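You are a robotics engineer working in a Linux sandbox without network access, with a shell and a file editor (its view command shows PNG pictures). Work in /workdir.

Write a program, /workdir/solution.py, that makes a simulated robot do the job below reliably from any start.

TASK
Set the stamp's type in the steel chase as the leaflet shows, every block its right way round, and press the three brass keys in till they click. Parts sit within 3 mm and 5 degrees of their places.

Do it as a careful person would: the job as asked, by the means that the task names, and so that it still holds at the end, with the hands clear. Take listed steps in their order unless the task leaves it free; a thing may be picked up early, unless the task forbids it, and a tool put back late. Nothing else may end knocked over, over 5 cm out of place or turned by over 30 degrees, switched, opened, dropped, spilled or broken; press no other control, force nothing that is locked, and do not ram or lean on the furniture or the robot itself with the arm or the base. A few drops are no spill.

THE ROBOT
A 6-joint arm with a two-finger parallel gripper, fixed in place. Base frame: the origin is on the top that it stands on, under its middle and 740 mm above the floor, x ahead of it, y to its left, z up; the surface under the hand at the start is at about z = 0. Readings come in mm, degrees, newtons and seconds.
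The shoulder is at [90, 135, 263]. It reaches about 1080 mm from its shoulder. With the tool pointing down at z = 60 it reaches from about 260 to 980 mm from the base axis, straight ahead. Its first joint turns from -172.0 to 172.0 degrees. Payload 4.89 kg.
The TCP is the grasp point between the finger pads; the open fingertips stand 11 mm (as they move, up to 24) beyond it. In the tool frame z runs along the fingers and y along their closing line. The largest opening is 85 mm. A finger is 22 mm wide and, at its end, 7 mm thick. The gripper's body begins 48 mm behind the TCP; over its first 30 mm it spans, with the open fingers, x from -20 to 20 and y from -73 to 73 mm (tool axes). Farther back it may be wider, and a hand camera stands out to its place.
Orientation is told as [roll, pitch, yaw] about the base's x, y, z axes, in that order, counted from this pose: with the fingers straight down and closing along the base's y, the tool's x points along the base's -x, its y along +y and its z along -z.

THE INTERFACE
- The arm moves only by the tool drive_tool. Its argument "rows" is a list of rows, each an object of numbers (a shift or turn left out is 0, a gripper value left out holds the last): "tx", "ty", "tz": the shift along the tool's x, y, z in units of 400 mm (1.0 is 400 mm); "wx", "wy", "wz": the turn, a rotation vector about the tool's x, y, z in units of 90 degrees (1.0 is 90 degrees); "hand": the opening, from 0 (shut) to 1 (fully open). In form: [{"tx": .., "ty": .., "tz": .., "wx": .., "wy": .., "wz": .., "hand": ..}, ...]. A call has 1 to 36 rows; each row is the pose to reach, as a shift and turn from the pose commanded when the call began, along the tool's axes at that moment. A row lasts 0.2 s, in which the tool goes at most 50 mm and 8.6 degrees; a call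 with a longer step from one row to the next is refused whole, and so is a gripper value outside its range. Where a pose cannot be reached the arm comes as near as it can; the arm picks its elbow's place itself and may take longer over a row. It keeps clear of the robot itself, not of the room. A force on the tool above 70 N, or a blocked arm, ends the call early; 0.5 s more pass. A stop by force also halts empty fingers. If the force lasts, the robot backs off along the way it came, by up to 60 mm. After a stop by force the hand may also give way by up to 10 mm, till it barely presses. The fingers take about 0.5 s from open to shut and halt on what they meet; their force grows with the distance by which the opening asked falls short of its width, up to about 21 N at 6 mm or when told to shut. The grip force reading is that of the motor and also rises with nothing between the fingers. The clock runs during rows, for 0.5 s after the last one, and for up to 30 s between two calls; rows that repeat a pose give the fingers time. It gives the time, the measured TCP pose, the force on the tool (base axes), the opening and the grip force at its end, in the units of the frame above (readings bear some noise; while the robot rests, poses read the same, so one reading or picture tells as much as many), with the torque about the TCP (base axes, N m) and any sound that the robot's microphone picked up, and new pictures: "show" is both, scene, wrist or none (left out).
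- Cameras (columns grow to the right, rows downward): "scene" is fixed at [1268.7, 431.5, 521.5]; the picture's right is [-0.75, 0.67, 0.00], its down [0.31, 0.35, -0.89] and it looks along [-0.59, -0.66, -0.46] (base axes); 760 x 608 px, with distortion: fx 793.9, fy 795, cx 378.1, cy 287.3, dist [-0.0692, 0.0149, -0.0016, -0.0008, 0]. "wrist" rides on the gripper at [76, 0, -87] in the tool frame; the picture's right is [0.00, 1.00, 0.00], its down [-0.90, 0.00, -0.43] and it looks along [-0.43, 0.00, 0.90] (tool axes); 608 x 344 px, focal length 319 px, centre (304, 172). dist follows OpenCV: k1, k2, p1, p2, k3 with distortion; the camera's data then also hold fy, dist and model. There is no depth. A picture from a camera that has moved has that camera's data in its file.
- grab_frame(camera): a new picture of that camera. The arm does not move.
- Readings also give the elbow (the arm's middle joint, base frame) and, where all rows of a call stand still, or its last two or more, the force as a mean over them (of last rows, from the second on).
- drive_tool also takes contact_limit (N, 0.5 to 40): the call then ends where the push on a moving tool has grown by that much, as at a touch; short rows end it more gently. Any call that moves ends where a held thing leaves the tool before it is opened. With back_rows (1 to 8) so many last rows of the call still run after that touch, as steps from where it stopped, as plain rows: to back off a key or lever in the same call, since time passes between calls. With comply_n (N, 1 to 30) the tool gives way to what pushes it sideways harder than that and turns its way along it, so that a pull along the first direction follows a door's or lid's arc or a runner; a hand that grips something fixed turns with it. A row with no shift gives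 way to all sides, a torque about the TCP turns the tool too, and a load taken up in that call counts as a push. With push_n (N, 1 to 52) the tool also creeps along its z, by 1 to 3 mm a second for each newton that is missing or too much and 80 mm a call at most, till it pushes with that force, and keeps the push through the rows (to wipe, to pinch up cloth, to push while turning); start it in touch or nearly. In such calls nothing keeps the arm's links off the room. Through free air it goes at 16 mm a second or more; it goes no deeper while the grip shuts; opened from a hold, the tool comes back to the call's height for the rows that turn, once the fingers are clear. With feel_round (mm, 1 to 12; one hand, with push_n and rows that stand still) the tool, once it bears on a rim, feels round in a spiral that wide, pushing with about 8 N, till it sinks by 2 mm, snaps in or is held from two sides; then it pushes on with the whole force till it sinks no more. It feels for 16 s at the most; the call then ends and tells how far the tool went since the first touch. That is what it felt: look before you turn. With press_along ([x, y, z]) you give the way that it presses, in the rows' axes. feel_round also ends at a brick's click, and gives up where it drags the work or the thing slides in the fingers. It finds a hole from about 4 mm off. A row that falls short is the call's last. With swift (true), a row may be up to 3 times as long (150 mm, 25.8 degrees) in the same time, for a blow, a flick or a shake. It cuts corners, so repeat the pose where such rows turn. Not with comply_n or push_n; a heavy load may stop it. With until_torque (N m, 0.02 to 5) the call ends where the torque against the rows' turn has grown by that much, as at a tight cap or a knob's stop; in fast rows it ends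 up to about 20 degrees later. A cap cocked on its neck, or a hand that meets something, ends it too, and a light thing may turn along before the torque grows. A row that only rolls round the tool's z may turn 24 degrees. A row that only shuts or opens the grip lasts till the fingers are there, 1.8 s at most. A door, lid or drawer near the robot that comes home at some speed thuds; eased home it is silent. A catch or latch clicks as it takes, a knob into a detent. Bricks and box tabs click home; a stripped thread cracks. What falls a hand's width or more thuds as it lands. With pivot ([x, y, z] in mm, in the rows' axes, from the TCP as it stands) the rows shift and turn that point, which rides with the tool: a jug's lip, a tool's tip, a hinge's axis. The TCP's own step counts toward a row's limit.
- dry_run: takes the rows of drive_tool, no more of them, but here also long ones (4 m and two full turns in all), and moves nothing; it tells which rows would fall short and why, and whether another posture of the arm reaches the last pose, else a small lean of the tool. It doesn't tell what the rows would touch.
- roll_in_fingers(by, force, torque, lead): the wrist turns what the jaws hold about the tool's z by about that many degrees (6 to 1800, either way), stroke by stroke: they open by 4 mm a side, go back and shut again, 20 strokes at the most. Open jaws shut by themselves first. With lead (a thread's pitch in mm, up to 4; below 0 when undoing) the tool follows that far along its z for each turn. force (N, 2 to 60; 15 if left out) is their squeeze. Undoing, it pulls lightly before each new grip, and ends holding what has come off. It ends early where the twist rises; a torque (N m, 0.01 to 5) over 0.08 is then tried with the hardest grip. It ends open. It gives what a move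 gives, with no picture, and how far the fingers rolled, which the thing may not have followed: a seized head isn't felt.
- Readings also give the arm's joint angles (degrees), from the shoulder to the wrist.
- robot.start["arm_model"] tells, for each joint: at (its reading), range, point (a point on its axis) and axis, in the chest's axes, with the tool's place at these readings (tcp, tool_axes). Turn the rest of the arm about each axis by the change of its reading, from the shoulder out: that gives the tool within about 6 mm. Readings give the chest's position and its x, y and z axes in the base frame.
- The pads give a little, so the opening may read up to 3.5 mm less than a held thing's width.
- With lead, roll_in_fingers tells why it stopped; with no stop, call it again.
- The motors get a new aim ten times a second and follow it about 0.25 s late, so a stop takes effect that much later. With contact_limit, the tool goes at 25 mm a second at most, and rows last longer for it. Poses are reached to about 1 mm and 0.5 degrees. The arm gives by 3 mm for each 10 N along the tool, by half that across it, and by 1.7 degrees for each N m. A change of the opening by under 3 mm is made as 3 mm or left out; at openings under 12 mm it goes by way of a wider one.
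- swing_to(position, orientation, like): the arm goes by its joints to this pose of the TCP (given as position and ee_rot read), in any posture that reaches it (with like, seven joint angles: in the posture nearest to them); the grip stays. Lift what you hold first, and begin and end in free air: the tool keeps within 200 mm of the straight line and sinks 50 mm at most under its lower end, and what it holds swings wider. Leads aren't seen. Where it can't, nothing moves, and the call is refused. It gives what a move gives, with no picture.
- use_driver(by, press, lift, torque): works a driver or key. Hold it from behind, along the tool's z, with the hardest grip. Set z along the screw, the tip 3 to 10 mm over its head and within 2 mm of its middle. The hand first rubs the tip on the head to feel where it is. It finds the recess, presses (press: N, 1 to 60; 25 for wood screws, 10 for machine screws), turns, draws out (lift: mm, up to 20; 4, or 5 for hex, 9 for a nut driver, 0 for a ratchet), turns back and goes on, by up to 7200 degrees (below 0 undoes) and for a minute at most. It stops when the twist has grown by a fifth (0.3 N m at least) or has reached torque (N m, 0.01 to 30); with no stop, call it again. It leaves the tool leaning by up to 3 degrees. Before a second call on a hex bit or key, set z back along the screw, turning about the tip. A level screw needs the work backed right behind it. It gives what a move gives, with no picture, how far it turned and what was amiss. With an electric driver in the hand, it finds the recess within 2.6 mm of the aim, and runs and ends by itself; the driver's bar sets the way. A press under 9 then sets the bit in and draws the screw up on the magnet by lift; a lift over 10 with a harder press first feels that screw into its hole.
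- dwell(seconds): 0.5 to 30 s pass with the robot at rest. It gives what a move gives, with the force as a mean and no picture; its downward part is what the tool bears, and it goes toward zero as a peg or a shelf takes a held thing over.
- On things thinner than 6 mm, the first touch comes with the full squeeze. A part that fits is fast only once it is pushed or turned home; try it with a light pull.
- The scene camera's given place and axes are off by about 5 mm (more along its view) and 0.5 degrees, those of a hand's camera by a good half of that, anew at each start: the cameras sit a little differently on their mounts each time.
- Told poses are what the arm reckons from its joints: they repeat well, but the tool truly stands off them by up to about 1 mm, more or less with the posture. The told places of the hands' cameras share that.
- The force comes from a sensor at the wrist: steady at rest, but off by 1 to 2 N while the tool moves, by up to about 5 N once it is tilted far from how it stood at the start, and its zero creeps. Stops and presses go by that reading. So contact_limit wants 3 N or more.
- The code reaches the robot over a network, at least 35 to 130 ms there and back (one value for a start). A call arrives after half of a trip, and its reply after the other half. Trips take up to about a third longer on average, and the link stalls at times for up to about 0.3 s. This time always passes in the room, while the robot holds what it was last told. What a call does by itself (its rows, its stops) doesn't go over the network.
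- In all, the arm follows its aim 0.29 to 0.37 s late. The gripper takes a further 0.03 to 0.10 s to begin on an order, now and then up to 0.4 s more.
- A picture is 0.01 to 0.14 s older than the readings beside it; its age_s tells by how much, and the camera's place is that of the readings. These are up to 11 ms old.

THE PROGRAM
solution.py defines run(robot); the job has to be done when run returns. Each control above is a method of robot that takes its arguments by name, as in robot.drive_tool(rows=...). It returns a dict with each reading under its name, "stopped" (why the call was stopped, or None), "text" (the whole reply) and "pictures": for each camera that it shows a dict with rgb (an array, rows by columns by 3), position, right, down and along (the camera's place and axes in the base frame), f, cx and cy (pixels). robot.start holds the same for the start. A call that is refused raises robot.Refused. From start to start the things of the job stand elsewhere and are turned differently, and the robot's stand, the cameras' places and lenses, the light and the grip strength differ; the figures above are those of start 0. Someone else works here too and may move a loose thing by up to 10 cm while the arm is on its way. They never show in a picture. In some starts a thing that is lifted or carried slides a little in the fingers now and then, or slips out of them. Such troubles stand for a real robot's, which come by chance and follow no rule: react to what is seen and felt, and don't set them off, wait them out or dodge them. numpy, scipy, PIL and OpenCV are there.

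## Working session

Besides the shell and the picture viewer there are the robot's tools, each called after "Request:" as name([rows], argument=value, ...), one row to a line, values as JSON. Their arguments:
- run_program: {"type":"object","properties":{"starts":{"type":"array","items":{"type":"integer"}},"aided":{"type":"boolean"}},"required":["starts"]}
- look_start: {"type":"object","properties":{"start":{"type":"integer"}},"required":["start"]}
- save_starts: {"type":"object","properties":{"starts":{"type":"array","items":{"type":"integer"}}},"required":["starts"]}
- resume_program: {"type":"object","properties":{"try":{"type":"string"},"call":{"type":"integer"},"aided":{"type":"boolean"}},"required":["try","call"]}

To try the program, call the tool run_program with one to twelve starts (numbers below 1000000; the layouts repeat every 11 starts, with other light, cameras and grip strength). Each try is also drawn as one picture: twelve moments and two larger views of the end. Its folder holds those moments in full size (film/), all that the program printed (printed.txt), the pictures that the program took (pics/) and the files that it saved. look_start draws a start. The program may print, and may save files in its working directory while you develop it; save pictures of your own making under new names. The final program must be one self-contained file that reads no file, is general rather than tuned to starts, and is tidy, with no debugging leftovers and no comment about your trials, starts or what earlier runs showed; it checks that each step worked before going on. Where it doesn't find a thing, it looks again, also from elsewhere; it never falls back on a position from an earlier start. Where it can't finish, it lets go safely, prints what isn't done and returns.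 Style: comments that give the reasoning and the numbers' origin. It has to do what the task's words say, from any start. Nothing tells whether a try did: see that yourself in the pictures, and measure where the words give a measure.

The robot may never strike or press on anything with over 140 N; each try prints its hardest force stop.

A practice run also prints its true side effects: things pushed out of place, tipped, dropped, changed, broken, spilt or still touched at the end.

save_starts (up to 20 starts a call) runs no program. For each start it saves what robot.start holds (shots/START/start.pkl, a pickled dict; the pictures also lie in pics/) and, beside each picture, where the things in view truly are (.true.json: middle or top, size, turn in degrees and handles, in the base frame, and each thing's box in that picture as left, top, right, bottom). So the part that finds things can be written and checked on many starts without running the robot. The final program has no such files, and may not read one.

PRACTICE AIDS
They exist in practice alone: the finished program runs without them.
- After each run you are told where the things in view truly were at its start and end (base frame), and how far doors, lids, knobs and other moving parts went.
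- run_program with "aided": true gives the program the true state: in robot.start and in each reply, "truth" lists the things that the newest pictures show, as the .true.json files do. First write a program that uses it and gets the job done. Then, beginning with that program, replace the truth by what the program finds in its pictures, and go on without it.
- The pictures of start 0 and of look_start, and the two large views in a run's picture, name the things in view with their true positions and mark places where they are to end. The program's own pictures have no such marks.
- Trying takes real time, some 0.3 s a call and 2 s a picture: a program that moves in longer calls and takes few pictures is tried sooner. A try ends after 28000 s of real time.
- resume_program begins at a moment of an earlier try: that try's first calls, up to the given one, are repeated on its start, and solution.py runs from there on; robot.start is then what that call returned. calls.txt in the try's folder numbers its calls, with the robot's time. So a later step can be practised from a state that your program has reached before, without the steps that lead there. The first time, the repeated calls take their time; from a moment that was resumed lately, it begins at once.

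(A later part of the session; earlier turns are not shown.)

```bash
cd /workdir && cat src/80_scout.py && cat src/90_job.py
```

```text
# ---------------------------------------------------------------- looking
ALL_KINDS = [kind for row in ROWS for kind in row + ("key",)]


class Scout:
    """Moves the hand through free air, and keeps the World up to date from its pictures."""

    def __init__(self, arm, world):
        self.arm, self.world, self.mount = arm, world, Mount()

    def view(self):
        return View(self.arm.reply["pictures"]["wrist"], self.mount, self.arm.gap)

    def rise(self, load=None):
        """Straight up, out from between the parts."""
        arm = self.arm
        arm.aim = arm.pose
        above = self.world.raised(arm.aim, arm.gap, load)
        if above[2, 3] > arm.aim[2, 3] + 4:
            arm.line(above, step=15)

    def travel(self, goal, opening, load=None, show=None):
        """To a pose above the parts.  Two still rows at the end let the arm come to rest,
        as it follows 0.35 s late and a picture may be 0.14 s old."""
        arm = self.arm
        self.rise(load)
        rows = self.world.route(arm.aim, goal, arm.gap if load else (arm.gap, opening), load)
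        stop = arm.drive(rows + rows[-1:] * 2, opening, show)
        if stop:
            raise Trouble(f"a move ended early ({stop[:60]})")

    def look_at(self, target, way, distance):
        self.travel(self.world.viewpoint(target, way, distance, self.arm.pose), FULL_OPEN, show="wrist")
        return self.view()

    def looks(self, shots):
        """A picture for each (target, way, distance) that the arm can get to."""
        views = []
        for shot in shots:
            try:
                views.append(self.look_at(*shot))
            except Trouble:
                continue
        return views

    def round_about(self, target, bearings):
        """Bearings counted from the side that faces the robot, in the order that spares the wrist."""
        bearings = bearing_of(-target) + np.array(bearings)
        side = dot(np.cross(-target, self.arm.pose[:3, 0]), EZ)
        return bearings[::-1] if side > 0 else bearings

    # ------------------------------------------------------------ the table
    def find_chase(self, hints):
        """Look at each hint, then all round the robot, till the chase's edges are found."""
        sweep = [radius * slant(bearing, 90) for radius in (550, 850) for bearing in (0, -40, -80, -120, 120, 80, 40)]
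        for hint in list(hints) + sweep:
            for view in self.looks([(hint, EZ, 420)]):
                pose = spot_chase(view, hint)
                if pose is None:
                    continue
                if np.linalg.norm((pose[:3, 3] - hint)[:2]) > 70:
                    view = self.look_at(pose[:3, 3], EZ, 420)
                    pose = spot_chase(view, pose[:3, 3])
                if pose is not None:
                    pose, _, support = fit_chase([view], pose, (5, 3, 2, 1.5))
                    if support > 0.4:
                        pose[2, 3] = self.world.table
                        self.world.move_chase(pose)
                        return view
        raise Trouble("the chase was not found")

    def survey(self, distance):
        """Pictures from above till each spot within the parts' range round the chase is in two of them."""
        world = self.world
        spots = carry(world.chase, grid(np.arange(-480, 481, 30), np.arange(-300, 301, 30), [0]))
        spots = spots[(ROBOT_STAND[0].distance(spots + 85 * EZ) > 10) & (np.linalg.norm(spots, axis=1) < 1200)]
        wanted, views = np.full(len(spots), 2.0), []
        nearby = np.linalg.norm(spots[:, None] - spots, axis=-1) / distance
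        for _ in range(int(14 * (420 / distance) ** 2)):
            gain = (nearby < 0.35) @ np.maximum(wanted, 0)
            if gain.max() < 12:
                break
            best = np.argmax(gain - 0.02 * np.linalg.norm(spots - self.arm.pose[:3, 3], axis=1))
            wanted[nearby[best] < 0.12] -= 1
            for view in self.looks([(spots[best], EZ, distance)]):
                close = np.linalg.norm(spots - view.eye, axis=1) < 1.5 * distance
                wanted -= close * view.shows(view.project(spots)) * ~hidden_by(ROBOT_BODY, view.eye, spots)
                views.append(view)
        return views

    def calibrate(self, first):
        """The camera's true mount, from the chase seen from four sides, at different slants and distances."""
        world = self.world
        top = carry(world.chase, CHASE[2] * EZ)
        slants, distances = (25, 42, 12, 25), (170, 210, 240, 190)
        bearings = self.round_about(top, (-135, -45, 45, 135))
        views = self.looks([(top, slant(b, s), d) for b, s, d in zip(bearings, slants, distances)])
        pose, error, support = fit_chase(views + [first], world.chase, (12, 9, 6, 4, 3, 2, 1.5, 1.5),
                                         world.cover()[1:], calibrate=True)
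        if len(views) < 3 or support < 0.6:
            raise Trouble("the chase's edges don't agree between the pictures")
        self.mount.error = error
        world.move_chase(pose)

    def map_all(self, hints):
        first = self.find_chase(hints)
        views = self.survey(420) + [first]
        map_table(self.world, views)        # good enough to come lower ...
        self.calibrate(first)
        map_table(self.world, views)        # ... and now to the millimetre
        return views

    # ------------------------------------------------------------ the parts
    def inspect(self, near):
        """The Part near a place, from three close pictures; None if there is none.
        If its face can't be read, it is looked at from lower down, on the sides in question."""
        world = self.world
        near = np.array([*near[:2], world.floors(near).mean() + 12])
        views = self.looks([(near, slant(b, 38), 160) for b in self.round_about(near, (-120, 0, 120))])
        part = measure_part(views, near, world) if len(views) > 1 else None
        tried = []
        while part and not part.sure and len(tried) < (2 if part.kind == "key" else 3):
            faces = [sign * part.pose[:3, axis] for axis in (2, 1, 0) for sign in (1, -1)]
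            faces = [f for f in faces if f[2] > -0.6 and all(dot(f, t) < 0.9 for t in tried)]
            tried.append(faces[0])
            way = slant(bearing_of(faces[0]), np.clip(angle_between(faces[0], EZ), 20, 55))
            views += self.looks([(part.middle, way, 130)])
            part = measure_part(views, part.middle, world) or part
        if part:
            world.parts.append(part)
        note("inspect", near, part and (part.kind, part.sure, part.middle, part.pose[2, 2], part.stats), len(views))  #DBG
        return part

    def missing(self):
        """How many parts are not accounted for; an unread block may be any of them."""
        parts = self.world.all_parts()
        keys = sum(part.kind == "key" for part in parts)
        read = [part.kind for part in parts if part.sure]
        blocks = sum(max(ALL_KINDS.count(kind) - read.count(kind), 0) for kind in GLYPHS)
        unread = sum(not part.sure and part.kind != "key" for part in parts)
        return max(len(ROWS) - keys, 0) + max(blocks - unread, 0)

    def follow_hints(self, views, patience=4):
        """Inspect the best hints till all parts are known, or till too many were false.
        The hints are drawn anew after each round, as parts that touch make only one."""
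        failed = []
        while self.missing() and len(failed) < patience:
            hints = [hint for hint in part_hints(self.world, views)
                     if all(np.linalg.norm(hint - place) > 15 for place in failed)][:self.missing()]
            if not hints:
                return
            while hints and self.missing():
                hint = hints.pop(np.argmin(np.linalg.norm(hints - self.arm.pose[:3, 3], axis=1)))
                if not self.inspect(hint):
                    failed.append(hint)

    def comb_chase(self, bearings):
        """A part that has dropped onto the rows leaves no hint among their edges,
        so every spot of the chase is tried for one."""
        world = self.world
        top = carry(world.chase, (SLOT_FLOOR + BODY) * EZ)
        views = self.looks([(top, slant(b, 30), 215) for b in self.round_about(top, bearings)])
        for spot in carry(world.chase, grid(*[(-17, 17, -51, 51)] * 2, [BODY])):
            part = measure_part(views, spot, world) if self.missing() and len(views) > 1 else None
            note("  comb", spot, part and (part.kind, part.sure, part.middle, part.stats))  #DBG
            if part:
                self.inspect(part.middle)

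    def search(self, near=None):
        """Find what is missing: round a place first, then on the chase and over the whole table, ever closer."""
        if near is not None and self.missing():
            near = np.array([*near[:2], self.world.table])
            self.follow_hints(self.looks([(near, slant(b, 20), 300) for b in self.round_about(near, (-90, 90))]), 3)
        for bearings, distance in (((-120, 0, 120), 400), ((-135, -45, 45, 135), 280)):
            if self.missing():
                self.comb_chase(bearings)
            if self.missing():
                self.follow_hints(self.survey(distance), 8)


# ---------------------------------------------------------------- handling
TOUCH = 4.0             # N; contact_limit wants 3 or more
TRIES = 24              # handlings of parts for one place, before giving up
SLOT_DEPTH = CHASE[2] - SLOT_FLOOR
# Where a part comes down, as (short of its place, sideways): the later ones are for a
# neighbour that has shifted and for a rim that is caught.  The key's own 17.5 mm are always free.
APPROACHES = ((6.0, 0.0), (14.0, 0.0), (14.0, 0.8), (14.0, -0.8))


class Setter:
    """Takes, turns and sets the parts."""

    def __init__(self, robot):
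        self.arm, self.world = Arm(robot), World()
        self.scout = Scout(self.arm, self.world)
        self.move, self.held = None, None       # while a part is in the fingers: its Move, its pose in the tool
        self.last_seen = None                   # where a part was that has been lost sight of
        self.chase_lost = False
        self.fast = set()                       # rows whose key has clicked

    @property
    def load(self):
        return Part(self.move.part.kind, self.held, True).hull()

    def holds(self):
        """The pads give by up to 3.5 mm.  A part that sits askew reads too wide, which matters in the slot."""
        widest = self.move.width + 2.5 if self.move.goal is None else self.move.opening - 2
        return self.move.width - 4.5 < self.arm.gap < widest

    def feel(self, goal, step=3.0):
        """Toward the goal till something is touched; says whether it was."""
        stop = self.arm.line(goal, step=step, contact_limit=TOUCH)
        if stop == FELL_SHORT:
            raise Trouble("the arm can't get there")
        return stop is not None

    @contextlib.contextmanager
    def trying(self, tool):
        """If this tool pose gives trouble, the next plan takes another."""
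        try:
            yield
        except Trouble:
            self.world.spoilt.append(tool)
            raise

    def steady(self, goal):
        """Settle at the goal to 0.3 mm sideways, which the slot's 0.5 mm of play asks for."""
        for _ in range(4):
            self.arm.settle(goal)
            if np.linalg.norm((self.arm.pose - goal)[:2, 3]) < 0.3:
                return

    def take(self, move):
        with self.trying(move.tool):
            self.close_on(move)
        self.scout.rise(self.load)

    def close_on(self, move):
        """Look at the part once more from just before it, then go in and shut the fingers."""
        arm, world, scout, part = self.arm, self.world, self.scout, move.part
        before = move.tool @ frame((0, 0, -STAND_OFF))
        above = world.raised(before, move.opening)
        low = above[2, 3] > before[2, 3] + 2
        scout.travel(above if low else before, move.opening, show=None if low else "wrist")
        world.parts.remove(part)
        self.last_seen = part.middle
        if low and arm.line(before, step=8, rest=2, contact_limit=TOUCH + 2, show="wrist"):
            raise Trouble("something is in the hand's way")
        found, support = refit(part, [scout.view()], world.cover(), (3, 3, 0.3), (0, 0, 4), (5, 3, 2, 1.5))
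        note("take", part.kind, support, found.middle - part.middle, "lean %d" % angle_between(move.tool[:3, 2], -EZ), move.width, move.opening)  #DBG
        if support < 0.55 or np.linalg.norm(found.middle - part.middle) > 4:
            raise Trouble(f"the {part.kind} is no longer where it was")
        tool = found.pose @ inverse(part.pose) @ move.tool
        arm.settle(tool @ frame((0, 0, -22)))
        if arm.line(tool, step=4, rest=2, contact_limit=TOUCH + 2):
            arm.line(before, step=10)
            raise Trouble("the fingers met something")
        # The pads centre the part between them and turn it square.
        held = frame((inverse(arm.pose) @ found.pose)[:3, 3] * (1, 0, 1), move.held[:3, :3])
        arm.grip(0)
        self.move, self.held = move, held
        if not self.holds():
            self.let_go()
            raise Trouble(f"the {part.kind} is not square in the fingers")

    def carry_to(self, tool, show=None):
        self.scout.travel(self.world.raised(tool, self.move.width, self.load), 0, self.load, show)
        if not self.holds():
            raise Trouble("the part has turned in the fingers or slipped out")

    def let_go(self, opening=None):
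        """Open, and draw the fingers back along themselves."""
        arm = self.arm
        self.last_seen = (arm.pose @ self.held)[:3, 3]
        arm.aim = arm.pose
        arm.grip(opening or max(self.move.opening, arm.gap + 6))
        self.move = self.held = None
        arm.line(arm.aim @ frame((0, 0, -22)), step=8)

    def put_down(self, tool):
        """Onto the table till it touches, wherever the part has slid to in the fingers."""
        with self.trying(tool):
            self.scout.travel(self.world.raised(tool, self.move.width, self.load), 0, self.load)
            self.feel(frame((0, 0, -4)) @ tool)
        self.let_go()

    def put_aside(self):
        """Put what is held on a free spot, as it hangs."""
        self.scout.rise(self.load)
        tool = self.arm.pose
        part = Part(self.move.part.kind, tool @ self.held, True)
        foot = np.array([*part.middle[:2], part.hull().corners()[:, 2].min()])
        for spot in free_spots(self.world, part):
            tools = frame(spot, turn(EZ, np.arange(0, 360, 15))) @ frame(-foot) @ tool
            room = room_at(self.world, part, frame((0, 0, 3)) @ tools, self.move.width, self.move.opening, 25)
            if np.any(room > 0):
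                swing = np.abs(joints_for(tools) - joints_for(tool))[:, 1:].sum(1)
                return self.put_down(tools[np.argmin(swing + 1e4 * (room <= 0))])
        raise Trouble("there is no free spot for the part")

    def stage(self, part, place=None):
        """Move a part to a free spot, turning it face up on the way; says whether there is a way to."""
        move = staging_move(self.world, part, place)
        if move:
            self.take(move)
            self.put_down(move.goal)
            if not self.scout.inspect(self.last_seen):
                raise Trouble("the part is not where it was put")
        note("staged", part.kind, move is not None)  #DBG
        return move is not None

    def aim_at_seat(self, place):
        """With the part held over the chase, one picture gives both; so the errors of
        the arm's own reckoning drop out.  Gives the tool pose that seats the part."""
        world, view = self.world, self.scout.view()
        part = Part(self.move.part.kind, view.tool @ self.held, True)
        chase, _, support = fit_chase([view], world.chase, (4, 2.5, 1.5, 1.5), world.cover()[1:] + [part.hull()])
        note("  chase", support, (inverse(world.chase) @ chase)[:3, 3], yaw_of(inverse(world.chase) @ chase))  #DBG
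        # The arm's errors stay near 1 mm.  More than that means a shove, and one picture is too little then.
        jump = inverse(world.chase) @ chase
        if support < 0.5 or np.linalg.norm(jump[:3, 3]) > 2.5 or abs(yaw_of(jump)) > 0.8:
            self.chase_lost = True
            raise Trouble("the chase is no longer where it was")
        world.move_chase(chase)
        if has_slid(view, part):
            raise Trouble("the part has slid in the fingers")
        return world.seat(place) @ inverse(self.held)

    def set_part(self, move, place):
        """Lower the part into its slot short of its place, and slide it up to its neighbour.
        A key has no room for that: it feels for the row's end above the slot, then goes down."""
        arm, world, kind = self.arm, self.world, move.part.kind
        self.take(move)
        self.carry_to(frame(-APPROACHES[0][0] * world.chase[:3, 0]) @ world.seat(place) @ inverse(self.held), "wrist")
        seated, axes = self.aim_at_seat(place), world.chase[:3, :3]

        def at(x, y, z):
            return frame(axes @ (x, y, z)) @ seated

        def off():
            return (arm.pose - seated)[:3, 3] @ axes

        for short, side in APPROACHES:
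            self.steady(at(-short, side, BODY + RELIEF + 3))
            if kind != "key":
                self.feel(at(-short, side, -4))
            elif not self.feel(at(-short, side, SLOT_DEPTH + 3), 4):
                self.feel(at(3, side, SLOT_DEPTH + 3), 1)
                note("  row end", off())  #DBG
                self.steady(at(np.clip(off()[0] - KEY_PLAY, -2, 2), side, SLOT_DEPTH + 3))
                self.feel(frame((0, 0, -SLOT_DEPTH - 6)) @ arm.aim, 2)
            note("  down", off())  #DBG
            if off()[2] < SLOT_DEPTH / 2:
                break
            arm.line(at(*off()[:2], BODY + RELIEF + 3), step=8)
        else:
            raise Trouble(f"the {kind} does not go down into its slot")
        if kind != "key":
            arm.settle(frame((0, 0, 0.8)) @ arm.pose)
            self.feel(frame((short + 5) * axes[:, 0]) @ arm.aim, 1.2)
            note("  slid", off())  #DBG
        self.let_go(LENGTH + 6)
        arm.shift((0, 0, STAND_OFF - 22), rest=2, show="wrist")
        seat = Part(kind, world.seat(place), True)
        if not sits(self.scout.view(), seat, world.cover()):
            raise Trouble(f"the {kind} does not sit in its place")
        world.placed[place] = seat

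    def recover(self):
        """After a trouble: put down what is held, and find again what is out of sight."""
        world, scout = self.world, self.scout
        if self.move and self.arm.gap < min(self.move.width - 4.5, 12):
            self.last_seen = (self.arm.pose @ self.held)[:3, 3]
            self.move = self.held = None
        if self.move:
            self.put_aside()
        if self.chase_lost:
            scout.map_all([world.chase[:3, 3]])
            self.chase_lost = False
        if scout.missing() and self.last_seen is not None:
            scout.inspect(self.last_seen)
        scout.search(self.last_seen)

    def next_step(self, kind, place):
        """One handling toward getting a part of that kind into that place."""
        world = self.world
        own = [part for part in world.parts if part.kind == kind]
        for part in own:
            miss = inverse(world.seat(place)) @ part.pose
            along = abs(miss[0, 0]) if kind in ALIKE_TURNED else miss[0, 0]
            if part.sure and part.upright and along > np.cos(np.radians(5)) and np.linalg.norm(miss[:3, 3]) < 2.4:
                world.parts.remove(part)
                world.placed[place] = Part(kind, world.seat(place), True)
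                return
        for part in world.parts:
            if world.chase_box.covers(part.middle) and self.stage(part):
                return
        unread = [part for part in world.parts if not part.sure and part.kind not in (kind, "key") and kind != "key"]
        own.sort(key=lambda part: (not part.sure, np.linalg.norm(part.middle - world.chase[:3, 3])))
        for part in own:
            move = setting_move(world, part, place)
            if move:
                return self.set_part(move, place)
        for part in own + unread:
            if self.stage(part, place):
                return
        # Hemmed in: clear away the nearest other part, to it or to its place.
        spots = [part.middle for part in own + unread] + [world.seat(place)[:3, 3]]
        others = {part: np.linalg.norm(spots - part.middle, axis=1).min() for part in world.parts if part not in own + unread}
        for part in sorted(others, key=others.get):
            if others[part] < 70 and self.stage(part):
                return
        # Forgetting them has them looked for and measured anew: an unread one may be no part at all.
        world.parts = [part for part in world.parts if part not in own + unread]
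        world.spoilt, self.last_seen = [], own[0].middle if own else None
        raise Trouble("it can't be grasped" if own else "it is not in sight")

    def fill(self, kind, place):
        self.world.spoilt, troubled = [], False
        for _ in range(TRIES):
            try:
                if troubled:
                    self.recover()
                troubled = False
                self.next_step(kind, place)
            except Trouble as trouble:
                print(f"Row {place[0] + 1}, {kind}: {trouble}.")
                note("TROUBLE", kind, trouble)  #DBG
                troubled = True
            if place in self.world.placed:
                return
        raise Trouble(f"the {kind} could not be set")

    def clicked(self, since):
        """Whether the last sound of a fit since that call was its taking, not its coming loose."""
        words = [word for sound in self.arm.sounds[since:] for word in re.findall("snap|click|pop", sound)]
        return bool(words) and words[-1] != "pop"

    def press(self, row):
        """Press a key with the shut fingertips, 5 N harder each time, till it clicks.  The hand
        gives way sideways meanwhile, since some 6 N across the key would lever it loose again."""
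        arm, world = self.arm, self.world
        key = world.seat((row, 4)) @ frame((0, 0, KEY_BODY / 2 + KEY_RIBS))
        # With the fingers' width across the slot, their 14 mm stay within the key's 16.
        tools = key @ frame(fingertip(0) * EZ, turn(EZ, (90, -90, 0, 180)) @ DOWN)
        room = room_at(world, world.placed[row, 4], frame((0, 0, 3)) @ tools, 0, 0, 25)
        swing = np.abs(joints_for(tools)[:, 5] - joints_for(arm.pose)[5])
        tool = tools[np.argmin(swing + (0, 0, 400, 400) + 1e4 * (room <= 0))]
        since = len(arm.sounds)
        self.scout.travel(world.raised(tool, 0), 0)
        self.steady(frame((0, 0, 7)) @ tool)
        self.feel(frame((0, 0, -3)) @ tool, 2)
        note("  touch", (inverse(key) @ arm.pose)[:3, 3] - fingertip(0) * EZ, room)  #DBG
        for force in range(7, 53, 5):
            if self.clicked(since):
                break
            arm.drive([arm.aim] * 6, push_n=force, comply_n=1)
            note("  press", force, arm.force, (inverse(key) @ arm.pose)[:3, 3] - fingertip(0) * EZ)  #DBG
        arm.aim = arm.pose
        arm.shift((0, 0, 30), step=5)
        return self.clicked(since)

    def lock(self, row):
        """Set a row's key and press it home.  One that won't click is taken out and set anew."""
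        for _ in range(3):
            since = len(self.arm.sounds)
            self.fill("key", (row, 4))
            if self.clicked(since) or any(self.press(row) for _ in range(2)):
                self.fast.add(row)
                return
            self.world.parts.append(self.world.placed.pop((row, 4)))
            if not self.stage(self.world.parts[-1]):
                break
        raise Trouble(f"the key of row {row + 1} does not click")

    def work(self, scene):
        scout, world = self.scout, self.world
        scout.follow_hints(scout.map_all(chase_hints(scene)))
        scout.search()
        for row, kinds in enumerate(ROWS):
            for index, kind in enumerate(kinds):
                self.fill(kind, (row, index))
        for row in range(len(ROWS)):
            self.lock(row)
        # A last look from two sides, since one may be in glare.
        top = carry(world.chase, CHASE[2] * EZ)
        views = scout.looks([(top, slant(b, 15), 200) for b in scout.round_about(top, (-60, 60))])
        world.placed = {place: seat for place, seat in world.placed.items()
                        if any(sits(view, seat, world.cover([seat])) for view in views)}

    def stand_clear(self):
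        """Put down what may still be held, on a free spot or else where it is, and lift the hand."""
        if self.move:
            try:
                self.put_aside()
            except Trouble:
                with contextlib.suppress(Trouble):
                    self.feel(frame((0, 0, self.world.table - self.arm.pose[2, 3])) @ self.arm.pose)
                self.let_go()
        self.scout.rise()

    def undone(self):
        lacking = [f"{kind} in row {row + 1}" for row, kinds in enumerate(ROWS)
                   for index, kind in enumerate(kinds + ("key",)) if (row, index) not in self.world.placed]
        return lacking + [f"the click of row {row + 1}" for row in range(len(ROWS)) if row not in self.fast]


def run(robot):
    setter = Setter(robot)
    try:
        setter.work(View(robot.start["pictures"]["scene"]))
    except (Trouble, robot.Refused) as trouble:
        print(f"Stopped: {trouble}.")
    setter.stand_clear()
    undone = setter.undone()
    print("Not done: " + ", ".join(undone) + "." if undone else "All type is set and the three keys have clicked.")
```

```bash
cd /workdir && cat src/50_parts.py src/55_faces.py
```

```text
# ---------------------------------------------------------------- a part's shape
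def cube_edges():
    """The 12 edges of a unit cube (12, 2, 3), and the normals of the two faces at each."""
    ends, faces = [], []
    for axis, a, b in itertools.product(range(3), (-1, 1), (-1, 1)):
        along, u, v = np.roll(np.eye(3), -axis, 0)
        ends.append([(a * u + b * v - along) / 2, (a * u + b * v + along) / 2])
        faces.append([a * u, b * v])
    return np.array(ends), np.array(faces)


CUBE_EDGES, CUBE_FACES = cube_edges()
CUBE_TURNS = np.round(Rotation.create_group("O").as_matrix())       # the 24 ways to hold a cube
# Six of them that bring each face on top: none, a half turn, and the four quarter turns.
FACE_TURNS = turn([EX, EX, EX, -EX, EY, -EY], (0, 180, 90, 90, 90, 90))


def facing(poses, sizes, eye):
    """Cosine under which the eye sees each edge's two faces: (..., 12, 2)."""
    local = ((eye - poses[..., :3, 3])[..., None, :] @ poses[..., :3, :3])[..., 0, :]
    height = local @ CUBE_FACES.reshape(-1, 3).T - sizes @ np.abs(CUBE_FACES).reshape(-1, 3).T / 2
    return (height / np.linalg.norm(local, axis=-1, keepdims=True)).reshape(height.shape[:-1] + (12, 2))


class EdgeMap:
    """How much a picture looks like an edge, by pixel and direction, round a place."""
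    WAYS = 12

    def __init__(self, view, middle):
        self.view = view
        self.scale = view.data["f"] / np.linalg.norm(view.eye - middle)     # px per mm
        half = int(60 * self.scale)
        self.origin = np.round(view.project(middle)) - half
        pixels = self.origin + np.stack(np.meshgrid(*[np.arange(2 * half + 1.0)] * 2), -1)
        patch = sample(view.contrast, pixels)
        self.seen = cv2.erode(view.shows(pixels).astype(np.uint8), np.ones((3, 3)))
        gx, gy = [ndimage.gaussian_filter(patch, (1, 1, 0), order=order) for order in ((0, 1, 0), (1, 0, 0))]
        self.maps = []
        for angle in np.arange(self.WAYS) * np.pi / self.WAYS:
            c, s = np.cos(angle), np.sin(angle)
            across = np.linalg.norm(gy * c - gx * s, axis=-1) - 1.5 * np.linalg.norm(gx * c + gy * s, axis=-1)
            across = np.maximum(across, 0)
            self.maps.append((across ** 2 / (across ** 2 + FAINT_EDGE ** 2)).astype(np.float32))

    def soften(self, mm):
        """Let an edge count from about that far off; what is out of sight counts nothing."""
        sigma = max(mm * self.scale, 0.5)
        self.table = np.stack([np.minimum(blur(m, sigma) * np.hypot(1, sigma / 1.5), 1) - 0.25 for m in self.maps])
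        self.table *= self.seen
        self.table[:, [0, -1]] = self.table[:, :, [0, -1]] = 0

    def score(self, poses, sizes):
        corners = self.view.project(carry(poses, CORNERS * sizes[:, None])) - self.origin
        ends = corners.astype(np.float32)[:, CUBE_ENDS]
        along = ends[:, :, 1] - ends[:, :, 0]
        way = np.round(np.arctan2(along[..., 1], along[..., 0]) * self.WAYS / np.pi).astype(int) % self.WAYS
        total, side = 0, self.table.shape[1]
        for share in (0.14, 0.38, 0.62, 0.86):
            spot = np.clip(ends[:, :, 0] + share * along + 0.5, 0, side - 1).astype(int)
            total = total + self.table[way, spot[..., 1], spot[..., 0]]
        seen = facing(poses, sizes, self.view.eye)
        # A face seen edge-on has two edges in one place: they count once.
        weight = ramp(seen.max(-1), 0, 0.15) * np.linalg.norm(along, axis=-1) / (20 * self.scale)
        return dot(total, weight) / 4


CUBE_ENDS = np.abs(CUBE_EDGES[:, :, None] - CORNERS).sum(-1).argmin(-1)     # as indices into CORNERS


def distinct(poses, scores, count, apart):
    """Indices of the best cuboids that differ from each other by about `apart` mm."""
    order, kept = np.argsort(-scores)[:400 * count], []
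    while len(order) and len(kept) < count:
        kept.append(order[0])
        step = inverse(poses[order[0]]) @ poses[order]
        skew = np.arccos(np.clip(np.abs(step[:, :3, :3]).max(-1).min(-1), 0, 1))
        order = order[np.linalg.norm(step[:, :3, 3], axis=1) + 12 * skew > apart]
    return np.array(kept)


def search_cuboid(views, near, floors, cover):
    """Cuboids of a part's size whose edges the pictures show near a place, best first.
    All flat and leaning poses on a grid are tried; the best are then bred, with
    ever smaller changes of pose and size, against ever sharper edges.  `cover` is the
    chase and then the known parts, whose places are left out."""
    maps = [EdgeMap(view, near) for view in views]
    steps = np.arange(-18, 19, 2.0)
    spots = grid(near[0] + steps, near[1] + steps, [0], [0])
    flat = turn(EZ, np.arange(0, 90, 7.5))
    leaning = (turn(EZ, np.arange(0, 180, 10))[:, None] @ turn(EX, np.arange(18, 90, 18))).reshape(-1, 3, 3)
    found = []
    rng = np.random.default_rng(0)
    for axes, heights, count in ((flat, (8.5, 11.5), 14), (leaning, (13.5,), 8)):
        places = np.concatenate([spots + (0, 0, floor + height, height) for floor in floors for height in heights])
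        for box in cover[1:]:
            places = places[box.distance(places[:, :3]) > 3]
        if not len(places):
            continue
        poses = frame(places[:, None, :3], axes).reshape(-1, 4, 4)
        sizes = np.full((len(poses), 3), 21.5)
        if axes is flat:
            sizes[:, 2] = 2 * np.repeat(places[:, 3], len(axes))
        for edge_map in maps:
            edge_map.soften(1.6)
        scores = sum(m.score(poses, sizes) for m in maps)
        best = distinct(poses, scores, count, 4.0)
        poses, sizes = poses[best], sizes[best]
        for soft in (1.3, 1.0, 0.8, 0.6, 0.45, 0.35):
            for edge_map in maps:
                edge_map.soften(soft)
            change = rng.normal(size=(len(poses), 120, 9)) * soft * (rng.random((len(poses), 120, 9)) < 0.4)
            change[:, 0] = 0
            # Each face moves by itself, since each has its own edges to find.
            new_sizes = np.clip(sizes[:, None] + 1.2 * (change[..., :3] + change[..., 3:6]), 15, 26)
            spin = change[..., 6:] * (3.5 * EZ if axes is flat else 4.0)
            new_poses = poses[:, None] @ frame(0.6 * (change[..., :3] - change[..., 3:6]),
                                               turn(spin.reshape(-1, 3)).reshape(len(poses), -1, 3, 3))
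            scores = sum(m.score(new_poses.reshape(-1, 4, 4), new_sizes.reshape(-1, 3)) for m in maps)
            scores = scores.reshape(len(poses), -1)
            rows, best = np.arange(len(poses)), scores.argmax(1)
            poses, sizes, scores = new_poses[rows, best], new_sizes[rows, best], scores[rows, best]
        found += [(scores[i], Box(poses[i], sizes[i])) for i in distinct(poses, scores, 3, 1.5)]
    return sorted(found, key=lambda pair: -pair[0])


def fit_cuboid(views, box, spread, reaches, cover, axes=np.eye(3)):
    """Refine a cuboid.  `spread` bounds its shift and turn, along `axes`, and its size.
    Gives the new Box and the share of its edges that the pictures bear out."""
    stretches = np.concatenate([split(a, b, 3, 0.1) for a, b in CUBE_EDGES])
    # Where the part's foot is known, its edges count little: they are chamfered.
    trust = np.where(isinstance(box, Part) & (stretches[..., 2] == -0.5).all(1), 0.15, 1.0)
    pivot = frame(box.middle, axes)
    rest = inverse(pivot) @ box.pose

    def box_at(x):
        return Box(pivot @ nudge(x) @ rest, box.size + x[6:])

    def edges(x, view):
        now = box_at(x)
        seen = facing(now.pose, now.size, view.eye)
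        # Beside a face seen nearly edge-on, the two edges blur into one.
        weight = np.repeat(ramp(seen.max(-1), 0.03, 0.12) * (0.3 + 0.7 * ramp(np.abs(seen).min(-1), 0.03, 0.15)), 3)
        weight *= ~hidden_by(cover, view.eye, carry(now.pose, stretches.mean(1) * now.size))
        return stretches, weight * trust, np.zeros(len(weight))

    def place(x, view, points):
        now = box_at(x)
        return view.project(carry(now.pose, points * now.size))

    x, support = fit_edges(views, edges, place, np.zeros(9), spread, reaches)
    return box_at(x), support


# ---------------------------------------------------------------- a part's face
def with_mirror(half, axis=0):
    """A whole outline from one half of it."""
    half = np.array(half, float)
    return np.concatenate([half, half[::-1] * ((-1, 1), (1, -1))[axis]])


# Outlines (and holes) of the glyphs as they look from above in the chase, that is,
# mirrored.  They are traced from close pictures, in mm from the middle of the face.
GLYPHS = {
    "H": [with_mirror([(4.4, 1.7), (4.4, 9.2), (8.3, 9.2), (8.3, -9.2), (4.4, -9.2), (4.4, -1.7)])],
    "A": [with_mirror([(2.1, 9.2), (8.4, -9.2), (4.3, -9.2), (3.2, -6.1)]), with_mirror([(0, 2), (1.9, -3)])],
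    "N": [np.array([(-7.8, -9.2), (-7.8, 9.2), (-3.9, 9.2), (-3.9, -2.2), (3.7, 9.2),
                    (7.8, 9.2), (7.8, -9.2), (3.9, -9.2), (3.9, 2.2), (-3.7, -9.2)])],
    "D": [with_mirror([(7.3, 9.2), (0.5, 9.2), (-3.5, 7.8), (-6.3, 4.3), (-7.2, 0)], 1),
          with_mirror([(3.4, 5.8), (0.3, 5.6), (-2.4, 3.2), (-3.4, 0)], 1)],
    "M": [with_mirror([(0, 1.2), (5.8, 9.2), (10.3, 9.2), (10.3, -9.2), (6.5, -9.2), (6.5, 3), (0, -6.2)])],
    "E": [with_mirror([(5.6, 9.2), (-5.6, 9.2), (-5.6, 5.8), (1.9, 5.8), (1.9, 1.7), (-4.7, 1.7)], 1)],
    "star": [with_mirror([(0, 9.5), (2.3, 3.1), (9, 2.9), (3.7, -1.3), (5.6, -7.7), (0, -3.9)])],
    "moon": [with_mirror([(7, 0), (6.3, 3.3), (4, 6.3), (0.5, 8.1), (-3, 8.1), (-6.2, 6.6),
                          (-2.7, 5.8), (0.3, 3.5), (1.6, 0)], 1)],
    "heart": [with_mirror([(0, 4.8), (1.6, 6.7), (4.2, 7.4), (7.2, 6), (8.2, 3), (7, -0.2), (3, -3.8), (0, -7.4)])],
    "tree": [with_mirror([(0, 9.2), (5.3, 0.8), (3, 0.8), (7.8, -6.2), (1.7, -6.2), (1.7, -9.2)])],
}
# A glyph's colour against its wood, as the logarithm of the ratio in red, green and blue.
INK = {"star": (0.05, -0.45, -0.8), "moon": (-1.0, -0.5, 0.15), "heart": (-0.1, -0.9, -0.7),
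       "tree": (-0.85, -0.15, -0.35)}
LETTER_INK = (-1.1, -1.0, -0.7)
ALIKE_TURNED = ("H", "N", "key")    # the same after half a turn
FACE_CELL = 0.25


def glyph_mask(outlines):
    mask = np.zeros((161, 161), np.uint8)
    cv2.fillPoly(mask, [np.round((o / FACE_CELL + 80) * 16).astype(np.int32) for o in outlines], 1, shift=4)
    return blur(mask, 0.4 / FACE_CELL)


GLYPH_MASKS = {kind: glyph_mask(outlines) for kind, outlines in GLYPHS.items()}


def size_of(kind):
    return np.array([WIDTH[kind], LENGTH, KEY_BODY if kind == "key" else BODY])


class Part(Box):
    """A block or key: the Box of its body, with z out of its face.  While `sure` is
    false, the face has not been read, and kind and axes are only the likeliest ones."""

    def __init__(self, kind, pose, sure):
        super().__init__(pose, size_of(kind))
        self.kind, self.sure = kind, sure

    def hull(self):
        raised = KEY_RIBS if self.kind == "key" else RELIEF
        return Box(self.pose @ frame((0, 0, raised / 2)), self.size + raised * EZ)

    @property
    def upright(self):
        return self.pose[2, 2] > np.cos(np.radians(6))


def face_points(view, box, half, cover):
    """Log colours on a raster over the box's +z face; the eye in that face's frame;
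    which points are in sight; and how much the picture is worth, by the face's size in it."""
    face = box.pose @ frame((0, 0, box.size[2] / 2))
    sheet = Sheet(face, *half, 0.4)
    rgb, seen = view.colours(sheet.points)
    seen &= ~hidden_by(cover, view.eye, sheet.points)
    eye = carry(inverse(face), view.eye)
    worth = ramp(unit(eye)[2], 0.12, 0.8) * seen.mean() ** 2 * min(1.5, 160 / np.linalg.norm(eye))
    return np.log(rgb + 8), sheet.local[..., :2], eye, seen, worth


def glyph_matches(view, box, cover):
    """For each glyph, the share of the pattern on the box's +z face that it explains."""
    colours, points, eye, seen, worth = face_points(view, box, box.size[:2] / 2 - 1.2, cover)
    if worth < 0.02:
        return np.zeros(len(GLYPHS)), 0.0
    colours, points = colours[seen], points[seen]
    # Shading across the face is taken out, as a plane, from picture and model alike.
    plane = np.linalg.qr(np.c_[points, np.ones(len(points))])[0]
    colours = colours - plane @ (plane.T @ colours)
    # The raised glyph hides the wood behind it: follow the line of sight through its height.
    sight = np.stack([points + (eye[:2] - points) * height / eye[2] for height in np.linspace(0.3, RELIEF, 3)])
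    matches = []
    for kind, mask in GLYPH_MASKS.items():
        model = sample(mask, sight / FACE_CELL + 80).max(0)
        model = np.outer(model - plane @ (plane.T @ model), INK.get(kind, LETTER_INK))
        gain = np.clip(np.sum(model * colours) / (np.sum(model ** 2) + 1e-6), 0.25, 1.5)
        explained = np.sum(colours ** 2) - np.sum((colours - gain * model) ** 2)
        matches.append(max(explained, 0) / (np.sum(colours ** 2) + colours.size * 0.03 ** 2))
    return np.array(matches), worth


def rib_match(view, box, cover):
    """The share of the pattern on the box's +z face that repeats at the ribs' pitch.
    Ribs show as dark or bright lines or as rows of glints, so both the brightness
    and its unrest are tried."""
    colours, points, _, seen, worth = face_points(view, box, (4.8, 9.0), cover)
    if worth < 0.02 or not seen.all():
        return np.zeros(1), 0.0
    light = colours[..., :2].mean(-1)
    light -= ndimage.gaussian_filter1d(light, 2.2 / 0.4, axis=0)
    wave = np.exp(2j * np.pi * points[:, 0, 1] / RIB_PITCH)
    shares = []
    for pattern in (light, np.abs(light - np.median(light, axis=0))):
        profile = pattern.mean(1) - pattern.mean()
        power = sum(2 * abs(np.mean(profile * wave ** n)) ** 2 for n in (1, 2))
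        shares.append(power / (profile.var() + 0.004 ** 2))
    return np.array([max(shares)]), worth


def is_brass(views, box):
    """By this measure wood stays under 0.25 in any light, and brass over 0.45."""
    inside = carry(box.pose, grid(*[np.linspace(-6, 6, 5)] * 3))
    rgb = np.concatenate([colours[seen] for colours, seen in (view.colours(inside) for view in views)])
    return len(rgb) > 0 and np.median(yellowness(rgb) + 0.3 * warmth(rgb)) > 0.35


def is_plain(views, box, world):
    """Whether all faces but one show bare wood or brass.  Nine tenths of a part's do; a cuboid
    that is pieced together from other things' edges shows steel or print on a third or more."""
    spots = grid(*[np.linspace(-0.33, 0.33, 5)] * 2, [0.5])
    points = carry(box.pose, spots @ np.swapaxes(FACE_TURNS, 1, 2) * box.size)
    normals = FACE_TURNS[:, None, :, 2] @ box.pose[:3, :3].T
    other = shown = 0
    for view in views:
        rgb, seen = view.colours(points)
        seen &= (dot(unit(view.eye - points), normals) > 0.25) & ~hidden_by(world.cover(), view.eye, points)
        other, shown = other + np.sum(seen & ~world.wooden(rgb), 1), shown + seen.sum(1)
    backs = np.argsort(other)[:-1]
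    return other[backs].sum() < 0.2 * shown[backs].sum()


def read_part(views, box, cover):
    """The Part that a cuboid is: every kind is tried on every face, each way round,
    for its pattern and its size.  A face that no picture shows is given a middling
    match, so that it wins if all the others are blank.  Also gives the winner's score."""
    kinds, match = (["key"], rib_match) if is_brass(views, box) else (list(GLYPHS), glyph_matches)
    ranking = []
    for way in CUBE_TURNS:
        turned = Box(box.pose @ frame(axes=way), np.abs(way.T) @ box.size)
        matches, worths = map(np.array, zip(*[match(view, turned, cover) for view in views]))
        likeness = (worths @ matches + 0.1 * 0.3) / (worths.sum() + 0.1)
        # Sizes are measured to about 0.6 mm across and 1.2 mm in height.
        error = 0.6 + 0.6 * np.abs(turned.pose[2, :3])
        for kind, like in zip(kinds, likeness):
            misfit = np.sum(np.minimum(((turned.size - size_of(kind)) / error) ** 2, 25))
            ranking.append((like - 0.025 * misfit, like, kind, turned.pose))
    ranking.sort(key=lambda entry: -entry[0])
    score, like, kind, pose = ranking[0]
    twin = pose @ frame(axes=turn(EZ, 180 * (kind in ALIKE_TURNED)))
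    rival = next(entry[0] for entry in ranking[1:] if entry[2] != kind or not np.allclose(entry[3], twin))
    return Part(kind, pose, like > 0.45 and score - rival > 0.1), score


def rest_on(box, floors):
    """A cuboid that lies flat, set level and drawn down to the floor under it:
    its lower edges are lost in shade or chamfer.  None if it leans."""
    up = np.argmax(np.abs(box.pose[2, :3]))
    axis = box.pose[:3, up] * np.sign(box.pose[2, up])
    top, bottom = box.middle[2] + box.size[up] / 2, box.middle[2] - box.size[up] / 2
    floor = min(floors, key=lambda level: abs(bottom - 1 - level) + 10 * (top - level < 14.5))
    if angle_between(axis, EZ) > 7 or abs(bottom - 1 - floor) > 6:
        return None
    size = box.size.copy()
    size[up] = top - floor
    axes = turn(unit(np.cross(axis, EZ)), angle_between(axis, EZ)) @ box.pose[:3, :3]
    return Box(frame((*box.middle[:2], (top + floor) / 2), axes), size)


def refit(part, views, cover, shift, spin, reaches, axes=np.eye(3)):
    """The part, its size kept, fitted to the pictures; and the share of edges borne out."""
    spread = np.maximum([*shift, *spin, 0, 0, 0], 1e-3)
    box, support = fit_cuboid(views, part, spread, reaches, cover, axes)
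    return Part(part.kind, box.pose, part.sure), support


def measure_part(views, near, world):
    """The Part near a place, or None if the pictures don't agree on one."""
    floors, cover, best, top = world.floors(near), world.cover(), None, 0.0
    for _, box in search_cuboid(views, near, floors, cover)[:4]:
        box, as_cuboid = fit_cuboid(views, box, [3, 3, 3, 6, 6, 6, 3, 3, 3], (3, 2, 1.5, 1.5), cover)
        flat = rest_on(box, floors)
        part, merit = read_part(views, flat or box, cover)
        tilt = 0 if flat else 5
        part, support = refit(part, views, cover, (2, 2, 1), (tilt, tilt, 5), (2, 1.5, 1.5))
        # Parts have 0.55 to 0.9 of their edges borne out, chance edges up to 0.5.
        # And each picture has to show it, or it was moved between them.
        least = min(refit(part, [view], cover, (0.3,) * 3, (0.3,) * 3, (1.5,))[1]
                    for view in views if view.shows(view.project(part.middle)) or view is views[-1])
        real = (as_cuboid + support) / 2 > 0.53 and least > 0.4 and merit > 0 and is_plain(views, part, world)
        # No face lies closer than 8 mm to a part's middle.
        clash = (any(other.distance(part.middle) < 6.5 for other in cover[1:])
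                 or part.corners()[:, 2].min() < floors.min() - 1.5 * CHAMFER)
        if real and not clash and support + 0.5 * merit > top:
            best, top = part, support + 0.5 * merit
            best.stats = (support, least, merit)  #DBG
    return best


def sits(view, seat, cover):
    """Whether the picture shows that Part at its pose, within 2.4 mm along the row and the right
    way round.  In a row the bodies' edges run into each other, so a block is told by its glyph."""
    if seat.kind == "key":
        found, support = refit(seat, [view], cover, (1.5, 0.5, 0.5), (0, 0, 1), (3, 2, 1.5))
        note("  sits", seat.kind, support, (inverse(seat.pose) @ found.pose)[:3, 3], truth_near(seat.hull().pose))  #DBG
        return support > 0.3 and np.linalg.norm(found.middle - seat.middle) < 2.4 and is_brass([view], found)
    shifts = grid(np.linspace(-2.4, 1.6, 6), (-0.7, 0, 0.7), [0])
    matches = np.array([glyph_matches(view, Box(seat.pose @ frame(shift), seat.size), [])[0] for shift in shifts])
    note("  sits", seat.kind, matches.max(0)[list(GLYPHS).index(seat.kind)], np.sort(matches.max(0))[-2], shifts[matches.max(1).argmax()], truth_near(seat.hull().pose))  #DBG
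    return list(GLYPHS)[matches.max(0).argmax()] == seat.kind and matches.max() > 0.45


def has_slid(view, part):
    """Whether a held part is off the pose in which it was taken.  Its face lies in the fingers'
    shadow, so only its edges tell; and they don't tell how far off it is along the line of sight.
    What passes here, up to about 2 mm and 5 degrees, is made up for by touch."""
    body = Box(part.pose @ frame((0, 0, CHAMFER / 2)), part.size - CHAMFER * EZ)
    spread = (0.4, 0.3, 0.4, 0.3, 1.0, 0.3, 1e-3, 1e-3, 1e-3)
    found, support = fit_cuboid([view], body, spread, (4, 3, 2, 1.5, 1.5), [], view.tool[:3, :3])
    slide = inverse(body.pose) @ found.pose
    note("  held", support, slide[:3, 3], turn_vector(slide[:3, :3]), truth_near(part.hull().pose))  #DBG
    return support < 0.55 or np.linalg.norm(slide[:3, 3]) > 2.5 or np.linalg.norm(turn_vector(slide[:3, :3])) > 5
```

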